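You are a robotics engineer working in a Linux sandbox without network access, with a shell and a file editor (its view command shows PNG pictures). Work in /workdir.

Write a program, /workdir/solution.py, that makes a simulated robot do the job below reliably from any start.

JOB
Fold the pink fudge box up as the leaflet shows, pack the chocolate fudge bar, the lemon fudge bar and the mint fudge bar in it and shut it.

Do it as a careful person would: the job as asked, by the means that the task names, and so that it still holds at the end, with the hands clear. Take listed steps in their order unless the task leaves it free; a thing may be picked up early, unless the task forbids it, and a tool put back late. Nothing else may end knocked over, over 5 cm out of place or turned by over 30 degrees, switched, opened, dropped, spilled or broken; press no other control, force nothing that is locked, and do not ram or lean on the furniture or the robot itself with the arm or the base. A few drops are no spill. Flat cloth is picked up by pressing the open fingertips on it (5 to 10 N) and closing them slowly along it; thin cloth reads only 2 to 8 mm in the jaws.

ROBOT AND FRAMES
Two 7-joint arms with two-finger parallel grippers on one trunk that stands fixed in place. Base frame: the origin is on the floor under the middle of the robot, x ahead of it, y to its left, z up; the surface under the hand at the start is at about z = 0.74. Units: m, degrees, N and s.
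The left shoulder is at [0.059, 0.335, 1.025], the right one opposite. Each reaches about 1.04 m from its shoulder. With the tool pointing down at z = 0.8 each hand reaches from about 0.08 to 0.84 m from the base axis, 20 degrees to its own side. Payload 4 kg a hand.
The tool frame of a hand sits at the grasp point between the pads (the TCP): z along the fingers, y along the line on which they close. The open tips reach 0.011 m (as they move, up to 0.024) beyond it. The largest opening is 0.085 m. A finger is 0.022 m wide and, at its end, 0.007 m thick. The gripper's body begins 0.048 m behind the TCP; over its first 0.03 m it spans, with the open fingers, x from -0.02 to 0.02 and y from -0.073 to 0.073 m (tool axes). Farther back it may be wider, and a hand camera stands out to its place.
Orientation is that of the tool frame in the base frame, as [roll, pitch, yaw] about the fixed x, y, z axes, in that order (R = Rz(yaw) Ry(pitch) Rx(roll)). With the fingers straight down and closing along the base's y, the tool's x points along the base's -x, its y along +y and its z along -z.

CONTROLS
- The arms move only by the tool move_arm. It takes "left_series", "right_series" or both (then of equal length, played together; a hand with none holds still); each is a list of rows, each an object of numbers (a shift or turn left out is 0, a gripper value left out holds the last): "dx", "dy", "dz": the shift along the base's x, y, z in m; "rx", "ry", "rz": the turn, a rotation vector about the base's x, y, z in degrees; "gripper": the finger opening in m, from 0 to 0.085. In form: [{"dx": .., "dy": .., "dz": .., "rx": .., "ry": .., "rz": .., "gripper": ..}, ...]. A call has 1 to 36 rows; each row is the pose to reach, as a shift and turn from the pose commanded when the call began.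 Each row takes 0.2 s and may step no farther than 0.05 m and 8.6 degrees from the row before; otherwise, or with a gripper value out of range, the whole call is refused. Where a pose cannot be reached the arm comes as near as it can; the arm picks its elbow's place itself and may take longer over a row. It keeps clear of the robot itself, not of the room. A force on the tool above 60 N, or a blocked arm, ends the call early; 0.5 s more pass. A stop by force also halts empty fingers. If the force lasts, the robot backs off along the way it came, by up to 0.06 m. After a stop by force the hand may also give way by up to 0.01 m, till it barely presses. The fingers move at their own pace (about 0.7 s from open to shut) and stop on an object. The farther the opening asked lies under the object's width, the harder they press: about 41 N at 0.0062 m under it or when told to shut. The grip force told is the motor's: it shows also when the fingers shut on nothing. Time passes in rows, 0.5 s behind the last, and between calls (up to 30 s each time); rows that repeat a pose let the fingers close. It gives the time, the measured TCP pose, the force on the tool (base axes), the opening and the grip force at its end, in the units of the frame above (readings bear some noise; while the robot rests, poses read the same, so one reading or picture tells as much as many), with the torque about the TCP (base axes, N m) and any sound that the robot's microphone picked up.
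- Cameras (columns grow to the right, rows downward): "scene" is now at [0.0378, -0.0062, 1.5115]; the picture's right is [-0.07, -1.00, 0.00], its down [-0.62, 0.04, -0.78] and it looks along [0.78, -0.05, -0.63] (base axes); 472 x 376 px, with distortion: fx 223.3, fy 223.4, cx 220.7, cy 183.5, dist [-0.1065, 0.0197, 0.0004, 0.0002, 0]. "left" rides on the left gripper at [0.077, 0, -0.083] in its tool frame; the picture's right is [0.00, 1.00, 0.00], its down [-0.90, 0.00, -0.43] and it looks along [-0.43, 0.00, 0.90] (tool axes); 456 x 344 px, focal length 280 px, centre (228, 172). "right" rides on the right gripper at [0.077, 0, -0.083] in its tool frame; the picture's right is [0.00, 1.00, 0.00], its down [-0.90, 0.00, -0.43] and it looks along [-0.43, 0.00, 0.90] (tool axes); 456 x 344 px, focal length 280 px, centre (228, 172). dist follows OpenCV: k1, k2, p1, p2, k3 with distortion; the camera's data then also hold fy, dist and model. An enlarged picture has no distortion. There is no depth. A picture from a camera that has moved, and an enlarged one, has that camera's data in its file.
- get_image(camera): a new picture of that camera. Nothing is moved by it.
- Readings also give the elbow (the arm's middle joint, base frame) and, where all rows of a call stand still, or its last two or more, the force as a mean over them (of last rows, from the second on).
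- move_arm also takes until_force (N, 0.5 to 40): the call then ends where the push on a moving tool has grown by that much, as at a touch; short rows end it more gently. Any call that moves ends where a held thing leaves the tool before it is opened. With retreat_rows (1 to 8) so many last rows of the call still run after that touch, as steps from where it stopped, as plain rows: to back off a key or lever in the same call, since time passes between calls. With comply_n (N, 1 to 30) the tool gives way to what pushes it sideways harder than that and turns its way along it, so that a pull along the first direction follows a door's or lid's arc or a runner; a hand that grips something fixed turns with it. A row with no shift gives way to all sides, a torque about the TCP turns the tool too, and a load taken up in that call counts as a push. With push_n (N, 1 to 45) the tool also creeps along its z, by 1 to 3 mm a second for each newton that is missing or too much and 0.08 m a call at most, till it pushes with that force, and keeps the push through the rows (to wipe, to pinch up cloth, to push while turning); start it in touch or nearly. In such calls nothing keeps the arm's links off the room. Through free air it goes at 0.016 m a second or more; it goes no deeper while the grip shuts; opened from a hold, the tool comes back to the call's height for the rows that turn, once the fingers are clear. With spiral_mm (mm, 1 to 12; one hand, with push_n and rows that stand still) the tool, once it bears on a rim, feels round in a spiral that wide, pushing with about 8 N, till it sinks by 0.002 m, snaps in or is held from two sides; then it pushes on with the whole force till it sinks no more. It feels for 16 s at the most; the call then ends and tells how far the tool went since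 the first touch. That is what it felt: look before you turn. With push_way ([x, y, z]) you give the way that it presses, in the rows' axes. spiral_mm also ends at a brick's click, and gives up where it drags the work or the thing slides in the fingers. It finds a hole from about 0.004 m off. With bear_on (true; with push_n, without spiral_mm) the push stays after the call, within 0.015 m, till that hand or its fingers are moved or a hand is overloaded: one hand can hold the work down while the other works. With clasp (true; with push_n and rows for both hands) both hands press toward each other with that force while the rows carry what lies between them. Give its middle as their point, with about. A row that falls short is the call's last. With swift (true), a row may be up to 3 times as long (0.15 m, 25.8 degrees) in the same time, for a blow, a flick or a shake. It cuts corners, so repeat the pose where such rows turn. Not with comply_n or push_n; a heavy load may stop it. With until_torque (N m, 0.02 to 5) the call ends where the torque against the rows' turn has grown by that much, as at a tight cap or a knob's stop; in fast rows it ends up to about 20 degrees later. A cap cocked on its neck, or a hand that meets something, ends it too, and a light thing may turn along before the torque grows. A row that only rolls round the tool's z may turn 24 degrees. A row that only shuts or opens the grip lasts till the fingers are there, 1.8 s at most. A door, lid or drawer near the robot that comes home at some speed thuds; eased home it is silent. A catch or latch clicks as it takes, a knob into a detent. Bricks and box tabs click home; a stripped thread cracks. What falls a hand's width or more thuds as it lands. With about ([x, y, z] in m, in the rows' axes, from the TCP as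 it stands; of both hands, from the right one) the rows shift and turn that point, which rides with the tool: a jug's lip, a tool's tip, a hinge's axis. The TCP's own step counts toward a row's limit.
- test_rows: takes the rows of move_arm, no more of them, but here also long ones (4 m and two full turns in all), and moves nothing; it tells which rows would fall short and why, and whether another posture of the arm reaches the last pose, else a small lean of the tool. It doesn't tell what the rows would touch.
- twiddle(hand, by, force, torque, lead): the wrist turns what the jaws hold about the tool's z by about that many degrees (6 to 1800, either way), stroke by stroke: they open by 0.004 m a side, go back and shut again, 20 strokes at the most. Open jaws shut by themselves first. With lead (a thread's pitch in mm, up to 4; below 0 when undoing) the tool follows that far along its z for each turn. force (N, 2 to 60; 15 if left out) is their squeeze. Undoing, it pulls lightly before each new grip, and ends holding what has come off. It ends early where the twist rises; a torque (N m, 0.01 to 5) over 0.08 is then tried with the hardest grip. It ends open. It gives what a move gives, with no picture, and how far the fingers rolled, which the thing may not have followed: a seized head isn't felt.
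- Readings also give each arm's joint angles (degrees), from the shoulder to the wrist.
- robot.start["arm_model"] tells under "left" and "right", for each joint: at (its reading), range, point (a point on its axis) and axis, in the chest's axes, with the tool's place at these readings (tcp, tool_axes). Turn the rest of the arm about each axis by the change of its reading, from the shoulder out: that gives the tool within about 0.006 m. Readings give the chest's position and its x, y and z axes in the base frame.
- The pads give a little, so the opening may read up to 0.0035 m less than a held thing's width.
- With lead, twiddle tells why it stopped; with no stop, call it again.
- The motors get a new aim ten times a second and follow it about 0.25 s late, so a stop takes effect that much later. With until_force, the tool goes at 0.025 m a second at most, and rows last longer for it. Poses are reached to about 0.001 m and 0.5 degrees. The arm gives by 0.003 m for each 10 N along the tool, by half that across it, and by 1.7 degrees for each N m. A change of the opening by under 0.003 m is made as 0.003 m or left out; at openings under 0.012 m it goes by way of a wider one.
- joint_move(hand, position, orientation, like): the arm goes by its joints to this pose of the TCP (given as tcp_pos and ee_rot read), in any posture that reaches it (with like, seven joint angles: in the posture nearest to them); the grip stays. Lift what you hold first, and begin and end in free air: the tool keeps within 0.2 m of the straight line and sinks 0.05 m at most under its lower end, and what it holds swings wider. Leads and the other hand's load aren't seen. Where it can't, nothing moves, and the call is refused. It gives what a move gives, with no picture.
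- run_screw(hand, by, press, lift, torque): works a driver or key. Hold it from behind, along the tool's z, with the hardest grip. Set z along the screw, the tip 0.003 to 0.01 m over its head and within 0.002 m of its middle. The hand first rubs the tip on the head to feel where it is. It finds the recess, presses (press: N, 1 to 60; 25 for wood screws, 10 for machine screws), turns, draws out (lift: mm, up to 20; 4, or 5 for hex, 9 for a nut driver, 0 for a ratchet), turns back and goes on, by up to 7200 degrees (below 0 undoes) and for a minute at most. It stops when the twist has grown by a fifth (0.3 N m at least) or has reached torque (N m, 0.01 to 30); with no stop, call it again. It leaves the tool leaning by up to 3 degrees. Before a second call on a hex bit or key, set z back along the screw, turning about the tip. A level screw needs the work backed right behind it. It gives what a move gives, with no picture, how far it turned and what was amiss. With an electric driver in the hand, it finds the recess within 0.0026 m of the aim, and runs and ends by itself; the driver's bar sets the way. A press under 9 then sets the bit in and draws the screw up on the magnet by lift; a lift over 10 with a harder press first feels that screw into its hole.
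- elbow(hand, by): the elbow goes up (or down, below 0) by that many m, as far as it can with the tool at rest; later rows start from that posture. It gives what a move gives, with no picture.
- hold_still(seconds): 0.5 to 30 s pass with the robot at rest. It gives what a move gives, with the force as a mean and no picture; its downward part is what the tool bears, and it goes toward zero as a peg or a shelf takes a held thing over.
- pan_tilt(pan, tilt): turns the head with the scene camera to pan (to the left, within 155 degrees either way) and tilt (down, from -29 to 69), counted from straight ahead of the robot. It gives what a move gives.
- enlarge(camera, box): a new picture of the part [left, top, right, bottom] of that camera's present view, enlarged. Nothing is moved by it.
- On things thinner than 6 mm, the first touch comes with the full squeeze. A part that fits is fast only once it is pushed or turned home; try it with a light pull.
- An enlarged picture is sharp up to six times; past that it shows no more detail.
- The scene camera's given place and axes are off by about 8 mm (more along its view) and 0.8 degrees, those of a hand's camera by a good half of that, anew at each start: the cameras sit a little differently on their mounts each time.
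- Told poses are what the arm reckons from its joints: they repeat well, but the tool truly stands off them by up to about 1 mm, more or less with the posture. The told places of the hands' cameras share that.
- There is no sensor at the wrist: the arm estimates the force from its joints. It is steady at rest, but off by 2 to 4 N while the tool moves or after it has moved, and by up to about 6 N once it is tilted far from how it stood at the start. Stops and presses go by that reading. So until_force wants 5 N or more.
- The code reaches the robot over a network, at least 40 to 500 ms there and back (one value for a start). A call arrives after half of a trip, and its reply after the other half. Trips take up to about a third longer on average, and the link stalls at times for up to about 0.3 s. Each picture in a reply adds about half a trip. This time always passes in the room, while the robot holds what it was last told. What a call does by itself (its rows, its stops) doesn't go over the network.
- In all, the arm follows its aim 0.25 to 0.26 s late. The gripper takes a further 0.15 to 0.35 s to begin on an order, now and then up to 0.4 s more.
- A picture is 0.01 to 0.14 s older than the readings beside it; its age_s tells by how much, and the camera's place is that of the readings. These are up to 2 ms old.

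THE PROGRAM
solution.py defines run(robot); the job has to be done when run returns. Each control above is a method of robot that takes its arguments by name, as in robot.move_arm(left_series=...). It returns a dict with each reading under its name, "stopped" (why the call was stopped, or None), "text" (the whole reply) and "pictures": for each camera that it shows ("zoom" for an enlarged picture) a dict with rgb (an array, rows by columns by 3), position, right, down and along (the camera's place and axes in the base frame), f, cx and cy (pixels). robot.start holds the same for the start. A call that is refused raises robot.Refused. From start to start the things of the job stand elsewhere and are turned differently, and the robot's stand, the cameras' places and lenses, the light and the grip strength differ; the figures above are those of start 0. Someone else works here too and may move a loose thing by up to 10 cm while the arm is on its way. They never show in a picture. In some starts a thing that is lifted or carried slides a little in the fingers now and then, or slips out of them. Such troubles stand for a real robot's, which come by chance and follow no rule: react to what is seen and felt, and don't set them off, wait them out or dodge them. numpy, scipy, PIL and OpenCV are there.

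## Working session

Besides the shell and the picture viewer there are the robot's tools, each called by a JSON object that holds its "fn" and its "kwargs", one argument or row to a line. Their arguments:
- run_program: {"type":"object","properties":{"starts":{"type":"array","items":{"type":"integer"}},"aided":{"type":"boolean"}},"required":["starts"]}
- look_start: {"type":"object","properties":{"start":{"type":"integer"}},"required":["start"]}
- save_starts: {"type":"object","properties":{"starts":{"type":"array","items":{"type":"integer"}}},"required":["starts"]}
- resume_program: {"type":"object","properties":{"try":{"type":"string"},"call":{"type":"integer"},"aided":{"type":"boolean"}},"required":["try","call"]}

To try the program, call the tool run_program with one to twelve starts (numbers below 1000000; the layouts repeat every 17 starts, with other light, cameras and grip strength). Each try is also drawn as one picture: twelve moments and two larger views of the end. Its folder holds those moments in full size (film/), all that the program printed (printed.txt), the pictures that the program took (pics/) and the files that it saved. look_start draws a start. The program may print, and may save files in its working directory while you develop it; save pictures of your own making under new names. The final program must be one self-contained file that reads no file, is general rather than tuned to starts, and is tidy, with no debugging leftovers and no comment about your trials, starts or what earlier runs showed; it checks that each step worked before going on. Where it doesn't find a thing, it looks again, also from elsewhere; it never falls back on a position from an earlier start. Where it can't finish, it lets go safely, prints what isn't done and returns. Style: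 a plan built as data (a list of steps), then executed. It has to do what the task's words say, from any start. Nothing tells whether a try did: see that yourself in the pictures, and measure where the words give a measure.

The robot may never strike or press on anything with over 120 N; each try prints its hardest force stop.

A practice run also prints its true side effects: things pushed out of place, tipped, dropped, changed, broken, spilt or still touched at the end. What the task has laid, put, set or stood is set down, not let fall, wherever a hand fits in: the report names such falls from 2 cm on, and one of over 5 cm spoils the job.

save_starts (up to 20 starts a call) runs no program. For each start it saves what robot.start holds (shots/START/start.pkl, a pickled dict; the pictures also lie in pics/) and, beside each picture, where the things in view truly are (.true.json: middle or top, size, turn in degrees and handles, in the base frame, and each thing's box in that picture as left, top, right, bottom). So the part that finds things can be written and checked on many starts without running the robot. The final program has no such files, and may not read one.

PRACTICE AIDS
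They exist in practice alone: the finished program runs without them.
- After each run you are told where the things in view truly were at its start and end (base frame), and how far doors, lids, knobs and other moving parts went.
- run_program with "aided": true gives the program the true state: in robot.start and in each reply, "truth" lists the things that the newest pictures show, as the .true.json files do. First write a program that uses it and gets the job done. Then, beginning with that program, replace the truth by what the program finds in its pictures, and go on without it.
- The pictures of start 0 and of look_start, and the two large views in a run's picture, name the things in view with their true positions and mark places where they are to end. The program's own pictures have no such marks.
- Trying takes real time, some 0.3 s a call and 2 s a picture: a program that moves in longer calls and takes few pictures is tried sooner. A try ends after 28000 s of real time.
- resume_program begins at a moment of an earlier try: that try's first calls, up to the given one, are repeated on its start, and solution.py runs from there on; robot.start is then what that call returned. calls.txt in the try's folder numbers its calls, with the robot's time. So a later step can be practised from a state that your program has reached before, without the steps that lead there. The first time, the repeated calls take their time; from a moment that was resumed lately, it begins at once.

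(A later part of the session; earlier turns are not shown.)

```bash
cd /workdir && cat src/c_card.py src/d_sight.py src/e_table.py
```

```text
# ------------------------------------------------------------------ the card

PLACE = ("x", "y", "yaw")
TABLE = 0.74
CARD = 0.003
SIDE_X, EAR_Y, WING_X = 0.0816, 0.0833, 0.077          # the creases of the flat blank
FRONT_Y, TOP_Y, INNER_Y = -0.0866, -0.1377, -0.1444
BACK_Y, LID_Y, FLAP_Y = 0.0866, 0.1375, 0.3004
WALL, FLAP = 0.0508, 0.042                             # from a crease to the free edge


def across(*stations):
    """The outline through (half width, y) stations on both sides of the middle."""
    return [(x, y) for x, y in stations] + [(-x, y) for x, y in reversed(stations)]


class Panel:
    """A convex piece of the blank, hinged on its parent along the crease through `crease`."""

    def __init__(self, parent, crease, outward, outline):
        self.parent, self.crease, self.axis = parent, vec(*crease, 0), np.cross(vec(*outward, 0), Z)
        corners = np.array([(x, y, 0) for x, y in outline])
        if np.cross(corners[1] - corners[0], corners[2] - corners[1])[2] < 0:
            corners = corners[::-1]
        self.corners, self.runs = corners, np.roll(corners, -1, 0) - corners
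        self.normals = np.array([unit(np.cross(run, Z)) for run in self.runs])

    def covers(self, points, margin=0.0):
        return (points @ self.normals.T - (self.corners * self.normals).sum(1) < margin).all(-1)


def make_panels():
    panels = {
        "floor": Panel(None, (0, 0), (0, 1), across((SIDE_X, FRONT_Y), (SIDE_X, BACK_Y))),
        "front wall": Panel("floor", (0, FRONT_Y), (0, -1), across((0.083, TOP_Y), (0.083, FRONT_Y))),
        "wall top": Panel("front wall", (0, TOP_Y), (0, -1), across((0.078, INNER_Y), (0.078, TOP_Y))),
        "inner wall": Panel("wall top", (0, INNER_Y), (0, -1), across((0.0755, -0.1927), (0.078, INNER_Y))),
        "back wall": Panel("floor", (0, BACK_Y), (0, 1), across((0.083, BACK_Y), (0.083, LID_Y))),
        "lid": Panel("back wall", (0, LID_Y), (0, 1), across((WING_X, LID_Y), (WING_X, FLAP_Y))),
        "flap": Panel("lid", (0, FLAP_Y), (0, 1), across((0.071, FLAP_Y), (0.060, 0.342)))}
    side = [(SIDE_X, -EAR_Y), (0.132, -EAR_Y), (0.132, EAR_Y), (SIDE_X, EAR_Y)]
    ear = [(0.0838, EAR_Y), (0.130, EAR_Y), (0.130, 0.1228), (0.1196, 0.1418), (0.0838, 0.1418)]
    wing = [(WING_X, 0.144), (0.088, 0.1467), (0.100, 0.1575), (0.111, 0.173), (0.119, 0.190), (0.119, 0.277),
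            (WING_X, 0.2925)]
    tab = [(0.028, -0.195), (0.060, -0.195), (0.061, -0.1927), (0.027, -0.1927)]
    for where, sx in (("near", 1), ("far", -1)):
        panels[where + " side"] = Panel("floor", (sx * SIDE_X, 0), (sx, 0), [(sx * x, y) for x, y in side])
        panels[where + " wing"] = Panel("lid", (sx * WING_X, 0), (sx, 0), [(sx * x, y) for x, y in wing])
        panels[where + " tab"] = Panel("inner wall", (0, -0.1927), (0, -1), [(sx * x, y) for x, y in tab])
        for end, sy in (("front", -1), ("back", 1)):
            panels[f"{where} {end} ear"] = Panel(where + " side", (0, sy * EAR_Y), (0, sy),
                                                 [(sx * x, sy * y) for x, y in ear])
    return panels


def make_rim(panels):
    """Points along all outlines: their panel, place, outward normal and whether the card is cut there."""
    rim = []
    for index, panel in enumerate(panels.values()):
        for corner, run, normal in zip(panel.corners, panel.runs, panel.normals):
            count = int(np.linalg.norm(run) / 0.005)
            for k in range(1, count):
                point = corner + run * k / count
                cut = not any(other.covers(point + 0.0003 * normal) for other in panels.values())
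                rim.append((index, point, normal, cut))
    return [np.array(column) for column in zip(*rim)]


PANELS = make_panels()
RIM_PANEL, RIM_POINT, RIM_NORMAL, RIM_CUT = make_rim(PANELS)


def hangs_on(name, folds):
    """Whether this panel moves with one of these folds."""
    return name is not None and (name in folds or hangs_on(PANELS[name].parent, folds))


class Box:
    """Where the box lies (x, y, yaw), how far each panel is folded up, and whether the tray is tipped up
    because the back wall is held flat."""

    def __init__(self, values, mirror):
        self.values, self.mirror = {**dict.fromkeys(PANELS, 0.0), "tipped": False, **values}, mirror
        self.origin = vec(values["x"], values["y"], TABLE)
        self.axes = turn(Z, values["yaw"]) @ np.diag([mirror, 1, 1])

    def __getitem__(self, name):
        return self.values[name]

    def but(self, changes):
        return Box({**self.values, **changes}, self.mirror)

    def world(self, point):
        return self.origin + np.asarray(point) @ self.axes.T

    def local(self, point):
        return (point - self.origin) @ self.axes

    def toward(self, other, part):
        return self.but({name: self[name] + part * (other[name] - self[name]) for name in PLACE})

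    def distance(self, other):
        """How far the front or the flap would have to go to reach the other's place."""
        ends = np.array([INNER_Y * Y, FLAP_Y * Y])
        return np.linalg.norm(self.world(ends) - other.world(ends), axis=1).max()

    def frames(self):
        """For each panel the axes and the origin that take the flat blank's middle plane to the world."""
        tray = self.axes @ turn(X, -self["back wall"] * self["tipped"])
        frames = {None: (tray, self.world(CARD / 2 * Z) + (self.axes - tray) @ (BACK_Y * Y))}
        for name, panel in PANELS.items():
            axes, origin = frames[panel.parent]
            folded = axes @ turn(panel.axis, self[name])
            frames[name] = folded, origin + (axes - folded) @ panel.crease
        return [np.array(column) for column in zip(*(frames[name] for name in PANELS))]

    def edges(self):
        """Points along the edges of all panels."""
        axes, origins = self.frames()
        return origins[RIM_PANEL] + np.einsum("nij,nj->ni", axes[RIM_PANEL], RIM_POINT)

    def faces(self, eye):
        """As frames, but for the face of each panel that is seen from the eye."""
        axes, origins = self.frames()
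        facing = np.sign(((eye - origins) * axes[:, :, 2]).sum(1))
        return axes, origins + CARD / 2 * facing[:, None] * axes[:, :, 2]

    def outlines(self, eye):
        return [origin + panel.corners @ axes.T for panel, axes, origin in zip(PANELS.values(), *self.faces(eye))]

    def first_hit(self, eye, points):
        """How far along the rays from the eye to the points (1 at the points) the card is first met."""
        nearest = np.full(len(points), np.inf)
        for panel, axes, origin in zip(PANELS.values(), *self.faces(eye)):
            start, rays = (eye - origin) @ axes, (points - eye) @ axes
            part = -start[2] / np.where(np.abs(rays[:, 2]) < 1e-9, 1e-9, rays[:, 2])
            met = panel.covers(start + part[:, None] * rays, 0.0005) & (part > 0)
            nearest = np.where(met, np.minimum(nearest, part), nearest)
        return nearest


# ------------------------------------------------------------------ seeing the card

SCENE_SPREAD = (0.008, 0.008, 0.02, 0.8, 0.8, 0.8)      # how far a camera may sit off its told place and axes
HAND_SPREAD = (0.005, 0.005, 0.005, 0.5, 0.5, 0.5)


def sample(image, pixels, outside=0):
    """The image's values at an array of (column, row) places."""
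    flat = np.clip(pixels, -1e4, 1e4).astype(np.float32).reshape(len(pixels), -1, 2)
    values = cv2.remap(image, flat, None, cv2.INTER_LINEAR, borderValue=outside)
    return values.reshape(pixels.shape[:-1] + image.shape[2:])


def fill(image, corners, value=1):
    cv2.fillConvexPoly(image, np.round(np.clip(corners, -1e4, 1e4) * 16).astype(np.int32), value, shift=4)


class View:
    """A picture with its camera. `error` is how the camera truly sits: a shift and a turn in its own axes."""

    def __init__(self, picture, error, blockers=()):
        self.picture = picture
        self.correct(error)
        self.rgb = picture["rgb"].astype(np.float32)
        smooth = cv2.GaussianBlur(self.rgb, (0, 0), 0.7)
        light = smooth.mean(-1) + 15
        pink = smooth @ np.float32([1, -1.7, 0.7]) * np.sqrt(np.median(light) / light)
        ground, card = np.percentile(pink, [25, 96])
        self.pink = (pink - np.float32(ground)) / np.float32(max(card - ground, 35))
        self.clear = np.ones(pink.shape, np.float32)
        for centre, radius in blockers:
            depth = (centre - self.eye) @ self.axes[:, 2]
            if depth > radius:
                pixel = self.project(centre)
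                slant = np.linalg.norm(centre - self.eye) / depth
                if slant < 2.5:
                    cv2.circle(self.clear, (int(pixel[0]), int(pixel[1])), int(picture["f"] * radius * slant / depth), 0, -1)

    def correct(self, error):
        told = np.array([self.picture[k] for k in ("right", "down", "along")]).T
        self.eye, self.axes = self.picture["position"] + told @ error[:3], told @ turn(error[3:], 1)

    def project(self, points):
        seen = (points - self.eye) @ self.axes
        x, y = (seen[..., k] / np.maximum(seen[..., 2], 1e-3) for k in (0, 1))
        if "dist" in self.picture:
            k1, k2, p1, p2, k3 = self.picture["dist"]
            r = x * x + y * y
            bend = 1 + r * (k1 + r * (k2 + r * k3))
            x, y = x * bend + 2 * p1 * x * y + p2 * (r + 2 * x * x), y * bend + p1 * (r + 2 * y * y) + 2 * p2 * x * y
        f = self.picture["f"]
        return np.stack([self.picture["cx"] + f * x, self.picture["cy"] + self.picture.get("fy", f) * y], -1) - 0.5

    def rim(self, box, chosen=slice(None)):
        axes, origins = box.faces(self.eye)
        axes = axes[RIM_PANEL[chosen]]
        points = origins[RIM_PANEL[chosen]] + np.einsum("nij,nj->ni", axes, RIM_POINT[chosen])
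        return points, np.einsum("nij,nj->ni", axes, RIM_NORMAL[chosen]), axes[:, :, 2]

    def borders(self, box):
        """The rim points at which the pink should be seen to end: their numbers, pixels and outward normals."""
        points, outward, upward = self.rim(box)
        sight = (points - self.eye) / np.linalg.norm(points - self.eye, axis=1)[:, None]
        square = np.abs((sight * upward).sum(1))
        shown = (box.first_hit(self.eye, points) > 0.995) & (square > 0.12)
        free = np.isinf(box.first_hit(self.eye, points + outward * (0.004 / np.maximum(square, 0.3))[:, None]))
        flutes = RIM_CUT & ((sight * outward).sum(1) < -0.45) & (box.first_hit(self.eye, points + 0.005 * outward) > 1.01)
        pixels = self.project(points)
        run = self.project(points + 0.001 * np.cross(upward, outward)) - pixels
        normals = run[:, ::-1] * [1, -1] / np.linalg.norm(run, axis=1)[:, None].clip(1e-6)
        normals *= np.sign(((self.project(points + 0.001 * outward) - pixels) * normals).sum(1))[:, None]
        clear = np.minimum(sample(self.clear, pixels + 4 * normals), sample(self.clear, pixels - 4 * normals)) > 0.99
        chosen = np.flatnonzero(shown & (free | flutes) & clear)
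        return chosen, pixels[chosen], normals[chosen]

    def falls(self, pixels, normals, offsets):
        """How much the pink falls off, outward, at these offsets from each pixel."""
        line = pixels[:, None] + offsets[:, None] * normals[:, None]
        along = (normals[:, ::-1] * [1, -1])[:, None]
        return sum(sample(self.pink, line + k * along - normals[:, None]) -
                   sample(self.pink, line + k * along + normals[:, None]) for k in (-1, 0, 1)) / 3

    def match(self, box, window):
        """Where the pink truly ends near each border: numbers of rim points, pixels and normals."""
        chosen, pixels, normals = self.borders(box)
        if not len(chosen):
            return chosen, pixels, normals
        offsets = np.arange(-window, window + 0.1, 0.5)
        falls = self.falls(pixels, normals, offsets)
        best = np.argmax(falls * (1 - 0.5 * np.abs(offsets) / window), 1).clip(1, len(offsets) - 2)
        before, peak, after = (falls[np.arange(len(best)), best + k] for k in (-1, 0, 1))
        offset = offsets[best] + 0.25 * np.clip((after - before) / np.maximum(2 * peak - before - after, 1e-6), -2, 2)
        good = peak > 0.15
        return chosen[good], (pixels + offset[:, None] * normals)[good], normals[good]

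    def misfit(self, box, matches):
        chosen, pixels, normals = matches
        return ((self.project(self.rim(box, chosen)[0]) - pixels) * normals).sum(1)

    def support(self, box):
        """For each border, from 0 to 1, how clearly the picture has it."""
        chosen, pixels, normals = self.borders(box)
        if not len(chosen):
            return chosen, np.zeros(0)
        return chosen, np.clip(self.falls(pixels, normals, np.arange(-1.5, 1.6, 0.75)).max(1) / 0.3, 0, 1)

    def score(self, box):
        return (self.support(box)[1] - 0.45).sum()

    def trusts(self, box):
        support = self.support(box)[1]
        return len(support) > 35 and support.mean() > 0.56

    def fit(self, box, names=PLACE, windows=(10, 5, 3), unsure=()):
        """The box with the named values adjusted so that its borders, but for those of the unsure folds, lie on the picture's."""
        scales = np.array([0.01 if name in "xy" else 5.0 for name in names])
        sure = np.array([not hangs_on(name, unsure) for name in PANELS])[RIM_PANEL]
        for window in windows:
            matches, start = self.match(box, window), box
            matches = [column[sure[matches[0]]] for column in matches]
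            if len(matches[0]) < 20:
                break

            def moved(by):
                return start.but({name: start[name] + step for name, step in zip(names, by * scales)})

            box = moved(least_squares(lambda by: np.r_[self.misfit(moved(by), matches), 0.5 * by], np.zeros(len(names)),
                                      bounds=(-2, 2), loss="soft_l1", f_scale=window / 8, max_nfev=12).x)
        return box

    def search(self, box, yaws):
        """The place on the table, at one of these yaws, where the box's shape best covers the pink."""
        plan = Plan(0.005)
        pixels = self.project(plan.points)
        pink = (np.clip(sample(self.pink, pixels) * 4 - 1, 0, 1) * 2 - 1) * sample(self.clear, pixels)
        pink = cv2.copyMakeBorder(pink, 40, 40, 40, 40, cv2.BORDER_CONSTANT)
        best = (-np.inf, box)
        for yaw in yaws:
            trial = box.but({"yaw": yaw})
            shadows = [plan.cell(self.eye + (o - self.eye) * ((TABLE - self.eye[2]) / (o[:, 2:] - self.eye[2])))
                       for o in trial.outlines(self.eye)]
            low, high = np.vstack(shadows).min(0), np.vstack(shadows).max(0)
            shape = np.zeros(np.ceil(high - low + 1).astype(int)[::-1], np.float32)
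            for shadow in shadows:
                fill(shape, shadow - low)
            _, score, _, corner = cv2.minMaxLoc(cv2.matchTemplate(pink, shape, cv2.TM_CCORR))
            dy, dx = (np.array(corner) - 40 - low) * plan.pitch
            best = max(best, (score, trial.but({"x": box["x"] + dx, "y": box["y"] + dy})), key=lambda b: b[0])
        return best[1]

    def measure(self, box, folds, states):
        """The box as it is seen: its place, the best of these states, and the angles of the named folds."""
        unsure = set(folds).union(*states)
        boxes = [self.fit(start, unsure=unsure) for start in (box, self.search(box, box["yaw"] + np.arange(-15, 16, 5)))]
        trials = [box.but(state) for box in boxes for state in states]
        for name in folds:
            trials += [trial.but({name: angle}) for trial in boxes for angle in range(-6, 112, 3)]
        best = max(trials, key=lambda trial: self.score(trial) - sum(0.02 * abs(trial[name] - box[name]) for name in folds))
        springy = {"back wall"} if 5 < best["back wall"] < 80 else set()
        return self.fit(best, PLACE + tuple(sorted(springy.union(folds))), (5, 3, 3))


class Plan:
    """A grid over the table top, rows along x and columns along y."""

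    LOW, HIGH = vec(0.25, -0.65), vec(1.0, 0.65)

    def __init__(self, pitch):
        self.pitch = pitch
        x, y = np.meshgrid(*(np.arange(low, high, pitch) for low, high in zip(self.LOW, self.HIGH)), indexing="ij")
        self.points = np.stack([x, y, np.full_like(x, TABLE)], -1)

    def cell(self, points):
        return ((points[..., :2] - self.LOW) / self.pitch)[..., ::-1]


def calibrate(box, views, spread, move_box):
    """From one camera's views of the flat blank: where the blank lies, and how the camera truly sits."""
    scales = np.r_[0.01, 0.01, 1.0, spread]
    weights = np.r_[np.full(3, 0.1 if move_box else 1e4), np.full(6, 2.0)]

    def apply(guess):
        values = guess * scales
        for view in views:
            view.correct(values[3:])
        return box.but({name: box[name] + by for name, by in zip(PLACE, values)}), values[3:]

    def misfit(guess):
        trial = apply(guess)[0]
        return np.concatenate([view.misfit(trial, found) for view, found in zip(views, matches)] + [guess * weights])

    guess = np.zeros(len(scales))
    matches = [view.match(view.fit(view.search(box, box["yaw"] + np.arange(-4, 5, 2))), 10) for view in views]
    for window in (10, 5, 3, 3):
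        guess = least_squares(misfit, guess, loss="soft_l1", f_scale=0.5, max_nfev=15).x
        matches = [view.match(apply(guess)[0], window) for view in views]
    return apply(guess)


# ------------------------------------------------------------------ seeing the table and the bars

BAR = vec(0.105, 0.034, 0.026)
BAR_END = 0.027                     # the coloured part on either side of the label
FLAVOURS = {"chocolate": (-40, 26, 0.26, -3.0, -0.35),     # hue, its spread, strength, darkest, brightest
            "lemon": (-83, 22, 0.34, -0.9, 3.0),
            "mint": (-138, 30, 0.17, -0.7, 3.0)}
Bar = namedtuple("Bar", "at yaw eye")                       # as seen from the eye, if it lies flat on the table


def lie_alike(bar, other, within):
    """Whether both ends of the bar lie within about this distance of the other's."""
    return bar is not None and max(np.linalg.norm(bar.at - other.at), abs(sin(bar.yaw - other.yaw)) * BAR[0] / 2) < within


def ramp(value, low, high):
    return np.clip((value - low) / (high - low), 0, 1)


def block(first, last, width, height=0.0):
    return np.array([(x, y, z) for x in (first, last) for y in (-width / 2, width / 2) for z in (0, height)])


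class Overhead:
    """A view laid flat on the table."""

    def __init__(self, view, pitch):
        self.eye, self.plan = view.eye, Plan(pitch)
        pixels = view.project(self.plan.points)
        self.seen = sample(view.clear, pixels) > 0.99
        self.pink = sample(view.pink, pixels)
        self.light = np.log(sample(cv2.GaussianBlur(view.rgb, (0, 0), 0.6), pixels) + 8)

    def shadow(self, points):
        """The outline in the grid of what the points' hull hides."""
        flat = self.eye + (points - self.eye) * ((TABLE - self.eye[2]) / (points[:, 2:] - self.eye[2]))
        return cv2.convexHull(self.plan.cell(flat).astype(np.float32))[:, 0]

    def hidden_by(self, box, margin):
        hidden = np.zeros(self.seen.shape, np.uint8)
        for outline in box.outlines(self.eye):
            fill(hidden, self.shadow(outline))
        return cv2.dilate(hidden, np.ones((2 * round(margin / self.plan.pitch) + 1,) * 2, np.uint8)) > 0

    def edge(self, box):
        """How far ahead the table's near edge is: where the dark floor ends."""
        x, y = self.plan.points[:, 0, 0], self.plan.points[0, :, 1]
        light = np.where(self.seen & ~self.hidden_by(box, 0.005), self.light[..., 1], np.nan)[:, np.abs(y) < 0.3]
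        rises = np.ma.median(np.ma.masked_invalid(light[2:] - light[:-2]), axis=1).filled(0)
        return x[1 + np.argmax(rises * (x[1:-1] < box["x"]))]

    def clutter(self, box, edge):
        """Where something stands on the table: it differs from its surroundings both along x and along y."""
        bare = self.seen & ~self.hidden_by(box, 0.005) & (self.plan.points[..., 0] > edge + 0.008)
        light, reach = np.where(bare[..., None], self.light, np.nan), round(0.1 / self.plan.pitch)
        odd = []
        for axis in (0, 1):
            padded = np.pad(light, [(reach * (k == axis),) * 2 for k in range(3)], constant_values=np.nan)
            around = np.sort(np.lib.stride_tricks.sliding_window_view(padded, 2 * reach + 1, axis)[..., ::2])
            usual = np.take_along_axis(around, np.isfinite(around).sum(-1, keepdims=True) // 2, -1)[..., 0]
            change = np.nan_to_num(light - usual)
            odd.append(np.abs(change[..., 1]) + 2 * np.ptp(change, axis=-1))
        found = (cv2.blur(np.minimum(*odd), (2, 2)) > 0.3) & bare
        return cv2.morphologyEx(found.astype(np.uint8), cv2.MORPH_OPEN, np.ones((2, 2), np.uint8)) > 0

    def likeness(self, flavour, edge):
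        """From 0 to 1, how much each place has the colour of this bar's wrapper."""
        table = self.seen & (self.plan.points[..., 0] > edge)
        bare = table & (self.pink < 0.25) & (np.abs(self.plan.points[..., 0] - edge - 0.19) < 0.18)
        red, green, blue = np.moveaxis(self.light - np.median(self.light[bare if bare.any() else table], axis=0), -1, 0)
        hue, spread, strength, darkest, brightest = FLAVOURS[flavour]
        off = np.abs(wrap(np.degrees(np.arctan2(blue - green, red - green)) - hue))
        return (table * ramp(off, spread + 10, spread - 10) * ramp(np.hypot(red - green, blue - green) / strength, 0.3, 0.7) *
                ramp(green, darkest - 0.1, darkest + 0.1) * ramp(green, brightest + 0.1, brightest - 0.1)).astype(np.float32)

    def find_bar(self, flavour, edge):
        """The bar that shows as two coloured ends with a label between them, or None."""
        like = self.likeness(flavour, edge)
        size = 2 * round(0.07 / self.plan.pitch) + 1

        def mean_over(image, yaw, *shape):
            kernel = np.zeros((size, size), np.float32)
            corners = (block(*shape) @ turn(Z, yaw).T)[:, 1::-1] / self.plan.pitch + size // 2
            fill(kernel, cv2.convexHull(corners.astype(np.float32))[:, 0])
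            return cv2.filter2D(image, -1, kernel / kernel.sum())

        best, not_label = (0.3, None, 0), np.maximum(like, ramp(self.pink, 0.3, 0.7))
        for yaw in range(0, 180, 10):
            ends = np.minimum(*(mean_over(like, way, 0.03, 0.05, 0.028) for way in (yaw, yaw + 180)))
            score = ends - mean_over(not_label, yaw, -0.015, 0.015, 0.025)
            best = max(best, (score.max(), np.unravel_index(score.argmax(), score.shape), yaw), key=lambda b: b[0])
        _, cell, yaw = best
        if cell is None:
            return None
        start = self.plan.points[cell] + (self.eye - self.plan.points[cell]) * BAR[2] / 2 / (self.eye[2] - TABLE)

        def cover(guess):
            cuts = vec(-1, -1, 1, 1) * BAR[0] / 2 + vec(0, 1, -1, 0) * BAR_END
            parts = [(block(*cuts[k:k + 2], *BAR[1:]) @ turn(Z, yaw + 10 * guess[2]).T + vec(*(start[:2] + 0.01 * guess[:2]), TABLE),
                      coloured) for k, coloured in enumerate((1, 0, 1))]
            inside = np.zeros(like.shape, np.uint8)
            for corners, coloured in sorted(parts, key=lambda part: -np.linalg.norm(part[0].mean(0) - self.eye)):
                fill(inside, self.shadow(corners), coloured)
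            return (self.seen * (0.45 - like))[inside > 0].sum()

        guess = minimize(cover, np.zeros(3), method="Nelder-Mead",
                         options={"initial_simplex": np.r_[-0.3 * np.ones((1, 3)), 0.6 * np.eye(3)], "maxfev": 70}).x
        return Bar(vec(*(start[:2] + 0.01 * guess[:2]), TABLE), yaw + 10 * guess[2], self.eye)
```

```bash
cd /workdir && sed -n 1,360p src/f_job.py
```

```text
# ------------------------------------------------------------------ the work

FRONT, BACK = -1, 1                 # the ends of the box, and the hands that work there
HOVER = 0.08
ASIDE = -0.15                       # where a bar can be laid down, before the front wall

# What the hands need round the box: areas (x from, x to, y from, y to) that have to be free,
# and poses (ends whose hand may take it, fingertip, lean) that have to be in reach.
Room = namedtuple("Room", "areas poses")
TRAY_ROOM = Room([(-0.17, 0.14, -0.15, 0.15), (-0.08, 0.08, -0.23, 0.345), (-0.12, 0.12, 0.15, 0.3)],
                 [((FRONT, BACK), (-0.151, 0, HOVER), 0), ((FRONT,), (-0.128, -0.125, HOVER), -12),
                  ((BACK,), (-0.128, 0.125, HOVER), 12), ((FRONT,), (0, -0.06, HOVER), 15)])
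LID_ROOM = Room([(-0.09, 0.09, -0.18, 0.19), (-0.155, 0.155, 0.19, 0.31), (-0.06, 0.06, 0.31, 0.4)],
                [((BACK,), (-0.138, 0.25, HOVER), 0), ((BACK,), (0.082, 0.025, 0.11), -10),
                 ((BACK,), (0.079, 0.133, 0.144), -30), ((BACK,), (0, -0.026, 0.12), 35),
                 ((FRONT,), (0, 0.21, 0.12), -35)])

# How a hand holds a bar: its turn about the upright, and its lean across and along the bar.
Grasp = namedtuple("Grasp", "hand yaw across along")

# How the front wall stands with its top bent, when the inner wall has sprung back, and when that stays down.
BENT, SPRUNG, ROLLED = ({"front wall": wall, "wall top": top, "inner wall": inner}
                        for wall, top, inner in ((31, 46, 0), (52, 53, 63), (90, 90, 89)))

# How the lid lies when it is shut, when its flap stands on the front wall, and when it has sprung back.
SHUT = {"back wall": 88, "lid": 92, "flap": 87}
CAUGHT = {"back wall": 86, "lid": 79, "flap": 89}
AJAR = [{"back wall": wall, "lid": lid, "flap": 60} for wall in range(30, 91, 5) for lid in range(0, 71, 5)]


def ray(angle):
    """In the box's (y, z) plane: the direction at this angle from +y."""
    return vec(0, cos(angle), sin(angle))


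def tool_pose(box, tip, lean, camera, grip):
    """The fingertips at this place of the box frame, the tool leaning toward +y, its camera to the given side."""
    axes = tool_axes(box.axes @ -ray(90 - lean), box.axes @ camera)
    return Pose(box.world(tip) - axes[:, 2] * fingertips(grip), axes, grip)


def gripping(pose, grip):
    return pose._replace(grip=grip)


class Bench:
    """The robot at the table: what it knows of the box, and how it looks, holds and lets go."""

    def __init__(self, robot):
        self.hands = Hands(robot)
        self.errors = {camera: np.zeros(6) for camera in ("scene", *SIDE)}
        self.box = self.edge = self.overview = self.holding = None

    def hand(self, end):
        return "left" if self.box.axes[1, 1] * end > 0 else "right"

    def pose(self, tip, lean, camera=-X, grip=0.0):
        return tool_pose(self.box, tip, lean, camera, grip)

    def view(self, camera):
        picture = self.hands.call("get_image", camera=camera)["pictures"][camera]
        return View(picture, self.errors[camera], self.hands.spheres(camera))

    def close_up(self, points, margin=8):
        """The scene camera's view, enlarged round these points."""
        pixels, size = self.overview.project(np.asarray(points)), vec(*self.overview.rgb.shape[1::-1])
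        half = size * min(((np.ptp(pixels, axis=0) / 2 + margin) / size).max(), 0.5)
        middle = np.clip((pixels.min(0) + pixels.max(0)) / 2, half, size - half)
        part = [int(side) for side in np.r_[middle - half, middle + half]]
        picture = self.hands.call("enlarge", camera="scene", box=part)["pictures"]["zoom"]
        return View(picture, self.errors["scene"], self.hands.spheres("scene"))

    def table_view(self):
        return self.close_up([vec(x, y, TABLE) for x in (0.5, 0.9) for y in (-0.45, 0.45)])

    def box_view(self):
        return self.close_up(np.vstack(self.box.outlines(self.overview.eye)))

    def turn_head(self, pan):
        self.hands.call("pan_tilt", pan=pan, tilt=55)
        self.overview = self.view("scene")

    def look(self, *folds, states=({},)):
        """Measure where the box now lies, which of these states it is in, and how far the named panels are folded."""
        for again in (False, True):
            if again:
                wide = self.table_view()
                self.box = wide.fit(wide.search(self.box, self.box["yaw"] + np.arange(-45, 46, 5)))
            view = self.box_view()
            box = view.measure(self.box, folds, states)
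            if view.trusts(box):
                self.box = box
                return view
        raise Trouble("the box is not seen as expected")

    def expect(self, name, usual, least):
        """Look whether a panel now stands as it should."""
        self.box = self.box.but({name: usual})
        self.look(name)
        if self.box[name] < least:
            raise Trouble(f"the {name} stands at {self.box[name]:.0f} degrees only")

    def hover(self, poses):
        """Bring hands to the poses that poses() gives for the box, following the box if it is moved meanwhile."""
        for _ in range(3):
            before = self.box
            for hand, pose in poses().items():
                self.hands.come_down_to(hand, pose)
            self.look()
            if self.box.distance(before) < 0.01:
                return
        raise Trouble("the box does not lie still")

    def hold(self, end, y, lean):
        """Keep the box pressed to the table at (0, y) with the closed fingers of this end's hand."""
        if self.holding == (end, y, lean):
            return
        self.clear_away()
        hand = self.hand(end)

        def pose(height):
            return self.pose((0, y, height), end * lean, end * Y)

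        self.hover(lambda: {hand: pose(0.1)})
        self.hands.move(hand, [pose(0.018), pose(0.008)], step=0.02)
        self.hands.bear(hand, 32)
        self.box = self.box.but({"tipped": y > LID_Y})
        self.look(*["back wall"] if self.box["tipped"] else [])
        if np.linalg.norm(self.box.local(self.hands.tip(hand)) - vec(0, y, CARD)) > 0.02:
            raise Trouble("the holding hand is not where it should be")
        self.holding = (end, y, lean)

    def clear_away(self):
        self.holding = None
        for hand in sorted(SIDE, key=lambda hand: hand in self.hands.bearing):
            self.hands.park(hand)
        self.box = self.box and self.box.but({"tipped": False})

    def let_go(self):
        """Set down a held bar, open whatever pinches the card, and take both hands out of the way."""
        for hand in filter(self.hands.holds, SIDE):
            self.hands.settle(hand)
            pose = self.hands.pose(hand)
            if pose.grip > 0.02:
                self.hands.move(hand, [shifted(self.hands.aim[hand], (TABLE + 0.008 - self.hands.tip(hand)[2]) * Z)], until_force=7)
            self.hands.move(hand, [gripping(self.hands.aim[hand], pose.grip + 0.012)] * 2)
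        self.clear_away()

    def survey(self):
        """Find the blank, measure it from close by with a hand camera, and set the scene camera right by it."""
        self.clear_away()
        for pan in (0, 25, -25):
            self.turn_head(pan)
            box = self.overview.search(Box({"x": 0.55, "y": 0, "yaw": 0}, 1), np.arange(0, 360, 5))
            box = Box(box.values, -np.sign(cos(box["yaw"])))
            self.box, error = calibrate(box, [self.overview], SCENE_SPREAD, move_box=True)
            if self.overview.trusts(self.box):
                break
        else:
            raise Trouble("no flat pink blank is seen")
        self.errors["scene"] = error
        self.look()
        before, over = self.box, self.box.world((0, 0.05, 0.24))
        hand, views = "left" if over[1] > 0 else "right", []
        over = vec(min(over[0], 0.53), SIDE[hand] * max(abs(over[1]), 0.02), over[2])
        for roll in (-75, 0, 75):
            self.hands.travel(hand, Pose(over + 0.0008 * roll * Y, turn(Z, roll) @ DOWN, 0))
            views.append(self.view(hand))
        self.hands.park(hand)
        scene = self.look()
        if self.box.distance(before) > 0.004:
            raise Trouble("the blank was moved while it was measured")
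        box, self.errors[hand] = calibrate(self.box, views, HAND_SPREAD, move_box=True)
        if not all(view.trusts(box) for view in views):
            raise Trouble("the hand camera's pictures of the blank do not agree")
        self.box, self.errors["scene"] = calibrate(box, [scene], SCENE_SPREAD, move_box=False)
        self.overview.correct(self.errors["scene"])
        self.edge = Overhead(self.overview, 0.005).edge(self.box)

    def best_place(self, room):
        """The nearest place with this room round it, square to the table's edge and with the near panels over that."""
        top = Overhead(self.table_view(), 0.004)
        apart = cv2.distanceTransform(np.uint8(~top.clutter(self.box, self.edge)), cv2.DIST_L2, 5) * top.plan.pitch
        crowded = (ramp(apart, 0.03, 0) ** 2).astype(np.float32)
        needed = np.array([(x, y, 0) for x0, x1, y0, y1 in room.areas for x in span(x0, x1, 0.01) for y in span(y0, y1, 0.01)])

        def cost(box):
            crowding = sum(weight * sample(crowded, top.plan.cell(self.box.toward(box, part).world(needed))).sum()
                           for part, weight in ((1, 1), (0.5, 0.2)))
            stretches = [min(self.hands.stretch(self.hand(end), tool_pose(box, tip, lean, -X, 0)) for end in ends)
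                         for ends, tip, lean in room.poses]
            return crowding + 300 * np.maximum(np.array(stretches) - REACH + 0.02, 0).sum() + 10 * abs(box["y"] - self.box["y"])

        square = {"x": self.edge + 0.093, "yaw": 180 * round(self.box["yaw"] / 180)}
        return min((self.box.but({**square, "y": self.box["y"] + y}) for y in span(-0.25, 0.25, 0.01)), key=cost)

    def place(self, room):
        """Draw the box, with one hand on its floor and one on its lid, to where there is this room."""
        self.clear_away()
        self.look()
        goal = self.best_place(room)

        spots = {end: y * Y for end, y in ((FRONT, 0 if self.box["front wall"] else TOP_Y), (BACK, 0.28))}

        def poses(box, heights):
            return {self.hand(end): tool_pose(box, spot + height * Z, 0, end * Y, 0)
                    for (end, spot), height in zip(spots.items(), np.broadcast_to(heights, 2))}

        def there():
            return self.box.distance(goal) < 0.015 and np.abs(self.box.local(goal.world([0 * Y, 0.25 * Y]))[:, 0]).max() < 0.006

        for _ in range(5):
            if there():
                return
            self.hover(lambda: poses(self.box, HOVER))
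            ways = np.array([goal.world(spot) - self.box.world(spot) for spot in spots.values()])
            far = np.linalg.norm(ways, axis=1).max()
            pressed = (0.003 * ways[:, 0] - 0.007 * np.linalg.norm(ways, axis=1)) / far    # harder where it has to pull far
            path = [self.box.toward(goal, part) for part in span(0, 1 + 0.004 / far, 0.012 / far)]
            self.hands.move_together([poses(self.box, 0.015)] * 2)
            self.hands.move_together([poses(box, pressed) for box in path[:1] + path + path[-1:]], step=0.015)
            self.hands.move_together([poses(goal, 0.015), poses(goal, HOVER)], step=0.02)
            self.box = goal
            self.look()
        raise Trouble("the box does not follow the hands")


class Job(Bench):
    """The steps of folding, packing and shutting."""

    def sweep(self, hand, name, along, length, most, seconds, camera=-X):
        """Fold a panel over with the side of the fingers, which lifts it by pressing against its edge."""
        outward = np.cross(Z, PANELS[name].axis)
        crease = PANELS[name].crease + along * np.abs(PANELS[name].axis)
        rim = self.box.world(crease + length * outward)
        bottom = -0.005 if rim[0] < self.edge - 0.015 else -0.001
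        sag = 0.35 * unit(self.hands.shoulder[hand] - rim) @ self.box.axes @ outward   # the arm sinks as it pushes outward
        start = self.box[name] if self.box[name] > 12 else 0
        centre, press = 0.0, 0.011

        def pose(out, height):
            return self.pose(crease + (out + HALF_FINGER) * outward + height * Z, 0, camera, 0.02)

        def arc(angle):
            radius = length - np.interp(angle, (0, 12, 30, 70), (press, press + 0.003, press + 0.003, 0.009))
            low = np.interp(angle, (30, 70), (bottom + sag * press, -0.0015))
            return pose(centre + radius * cos(angle), low + radius * sin(angle))

        out, low = length * cos(start), bottom + (length - press) * sin(start)
        self.hands.come_down_to(hand, self.hands.in_reach(hand, pose(out + 0.008, HOVER)))
        self.hands.move(hand, [pose(out + 0.008, low + 0.015)] * 2, step=0.025)
        self.hands.move(hand, [pose(out + 0.008, low)] * 2, step=0.003)
        if self.hands.tip(hand)[2] - TABLE > low + 0.003:       # there is a table under it after all
            bottom = -0.001
        self.hands.move(hand, [pose(out, max(low, bottom))])
        for probe in range(0 if start else 4):
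            self.hands.move(hand, [arc(0)] * 2, step=0.004)
            given = (self.box.local(self.hands.tip(hand)) - crease) @ outward - HALF_FINGER - (centre + length - press)
            if given > press - 0.002:
                centre += given - press
                break
            if probe == 3:
                raise Trouble(f"the edge of the {name} is not felt")
            centre -= 1.5 * (press - given)
        self.hands.move(hand, [arc(angle) for angle in span(start, most, 6)])
        self.hands.wait(seconds)
        self.hands.move(hand, [arc(angle) for angle in span(most, 0.45 * most, 14)] + [pose(0.045, 0.04), pose(0.045, HOVER)])
        self.hands.park(hand)

    def fold_side(self, name):
        end = min((FRONT, BACK), key=lambda end: self.hands.stretch(self.hand(end), self.pose((-0.15, 0, 0), 0)))
        self.hold(-end, -0.02 * end, 35)
        self.sweep(self.hand(end), name, 0.02 * end, WALL, 150, 8)
        self.box = self.box.but({ear: -10 for ear, panel in PANELS.items() if panel.parent == name})
        self.expect(name, 86, 74)

    def fold_ear(self, name):
        """Turn an ear in, with the closed fingers going round its crease."""
        side, end = np.sign(PANELS[name].corners[0, :2])
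        self.hold(-end, -0.02 * end, 25)
        hand = self.hand(end)

        def pose(x, y, height):
            return self.pose((side * x, end * y, height), 12 * end)

        def peg(angle, height=0.018):
            off = CARD / 2 + HALF_FINGER * abs(cos(angle)) + 0.007 * sin(angle)
            return pose(SIDE_X - 0.042 * sin(angle) + off * cos(angle), EAR_Y + 0.042 * cos(angle) + off * sin(angle), height)

        self.hands.come_down_to(hand, pose(0.128, 0.125, HOVER))
        self.hands.move(hand, [pose(0.128, 0.125, 0.018)] + [peg(angle) for angle in span(0, 152, 9.5)])
        self.hands.wait(6)
        self.hands.move(hand, [peg(angle) for angle in span(152, 70, 14)] + [peg(70, HOVER)])
        self.hands.park(hand)
        self.expect(name, 90, 65)

    def swing(self, end, tip, lean, crease, way, last, seconds):
        """Pinch an upright panel at tip and swing it about the crease along x, through the stations of the way
        (angle, height of the crease) and back to the last angle."""
        self.clear_away()
        hand = self.hand(end)

        def pose(angle, up=0.0, grip=0.0):
            hinge = vec(0, crease, CARD / 2)
            place = hinge + turn(X, angle) @ (tip - hinge) + (up + 0.002 * min(abs(angle) / 10, 1)) * Z
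            return self.pose(place, lean - angle, turn(X, angle) @ (-end * Y), grip)

        self.hover(lambda: {hand: pose(0, 0.05, 0.04)})
        if self.hands.move(hand, [pose(0, 0, 0.04)], until_force=9):
            raise Trouble("the fingers met something on their way down")
        self.pinch(hand, pose(0, 0, 0.04))
        self.hands.move(hand, [pose(*station) for station in way], step=0.012)
        self.hands.wait(seconds)
        self.hands.move(hand, [pose(angle) for angle in span(way[-1][0], last, 5)] +
                        [pose(last), pose(last, 0, 0.04), pose(last, 0, 0.04), pose(last, 0.09, 0.04)])
        self.hands.park(hand)

    def pinch(self, hand, pose):
        self.hands.move(hand, [pose] + [gripping(pose, 0)] * 2)
        if not 0.001 < self.hands.pose(hand).grip < 0.008:
            raise Trouble("the fingers did not get the card")

    def fold_front_wall(self):
        """Tip the tray steeply onto the blank's front edge and lower it, so that the table folds the front wall."""
        tilts = [(angle, max(angle - 6, 0)) for angle in span(0, 48, 4)] + [(58, 42), (68, 37), (75, 28), (75, 0)]
        way = [(angle, 0.105 * sin(slope)) for angle, slope in tilts]
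        self.swing(FRONT, vec(SIDE_X + 0.001, -0.052, 0.02), 10, FRONT_Y, way, 0, 5)
        self.expect("front wall", 39, 30)

    def fold_back_wall(self):
        """Tip the tray over its back, so that the table folds the back wall."""
        self.swing(BACK, vec(SIDE_X + 0.001, 0.035, 0.02), -10, BACK_Y, [(-angle,) for angle in span(0, 75, 5)], 0, 5)
        self.expect("back wall", 27, 13)

    def bend_wall_top(self, hand):
        """Pinch the inner wall and the narrow wall top together, and bend both over at the front wall's upper crease."""
        wall = self.box["front wall"]

        def pose(top, grip, back=0.0):
            lowered = wall - 0.2 * top
            tip = vec(0, FRONT_Y, CARD / 2) + 0.0511 * ray(180 - lowered) + (0.0025 + back) * ray(180 - lowered - top)
            return gripping(self.pose(tip, lowered + top - 90), grip)

        self.hands.come_down_to(hand, pose(0, 0.03, 0.075))
        self.hands.move(hand, [pose(0, 0.03)] * 2, step=0.02)
        self.pinch(hand, pose(0, 0.03))
        self.hands.move(hand, [pose(top, 0) for top in span(0, 90, 5)])
        self.hands.wait(4)
        self.hands.move(hand, [pose(top, 0) for top in span(90, 50, 5)] + [pose(50, 0.03)] * 2 + [pose(50, 0.03, 0.075)])
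        self.box = self.box.but(BENT)

    def jaws(self, height, inner, shift=(0, 0, 0)):
        """The outer fingertip on the upright front wall at this height, the inner one at this place from its crease."""
        outer = vec(0, -CARD / 2, height)
        slope = np.degrees(np.arctan2(*(inner - outer)[:0:-1]))
        return self.pose(vec(0, FRONT_Y, CARD / 2) + (outer + inner) / 2 + shift, -slope, -X, np.linalg.norm(inner - outer))

    def roll_over(self, hand):
```

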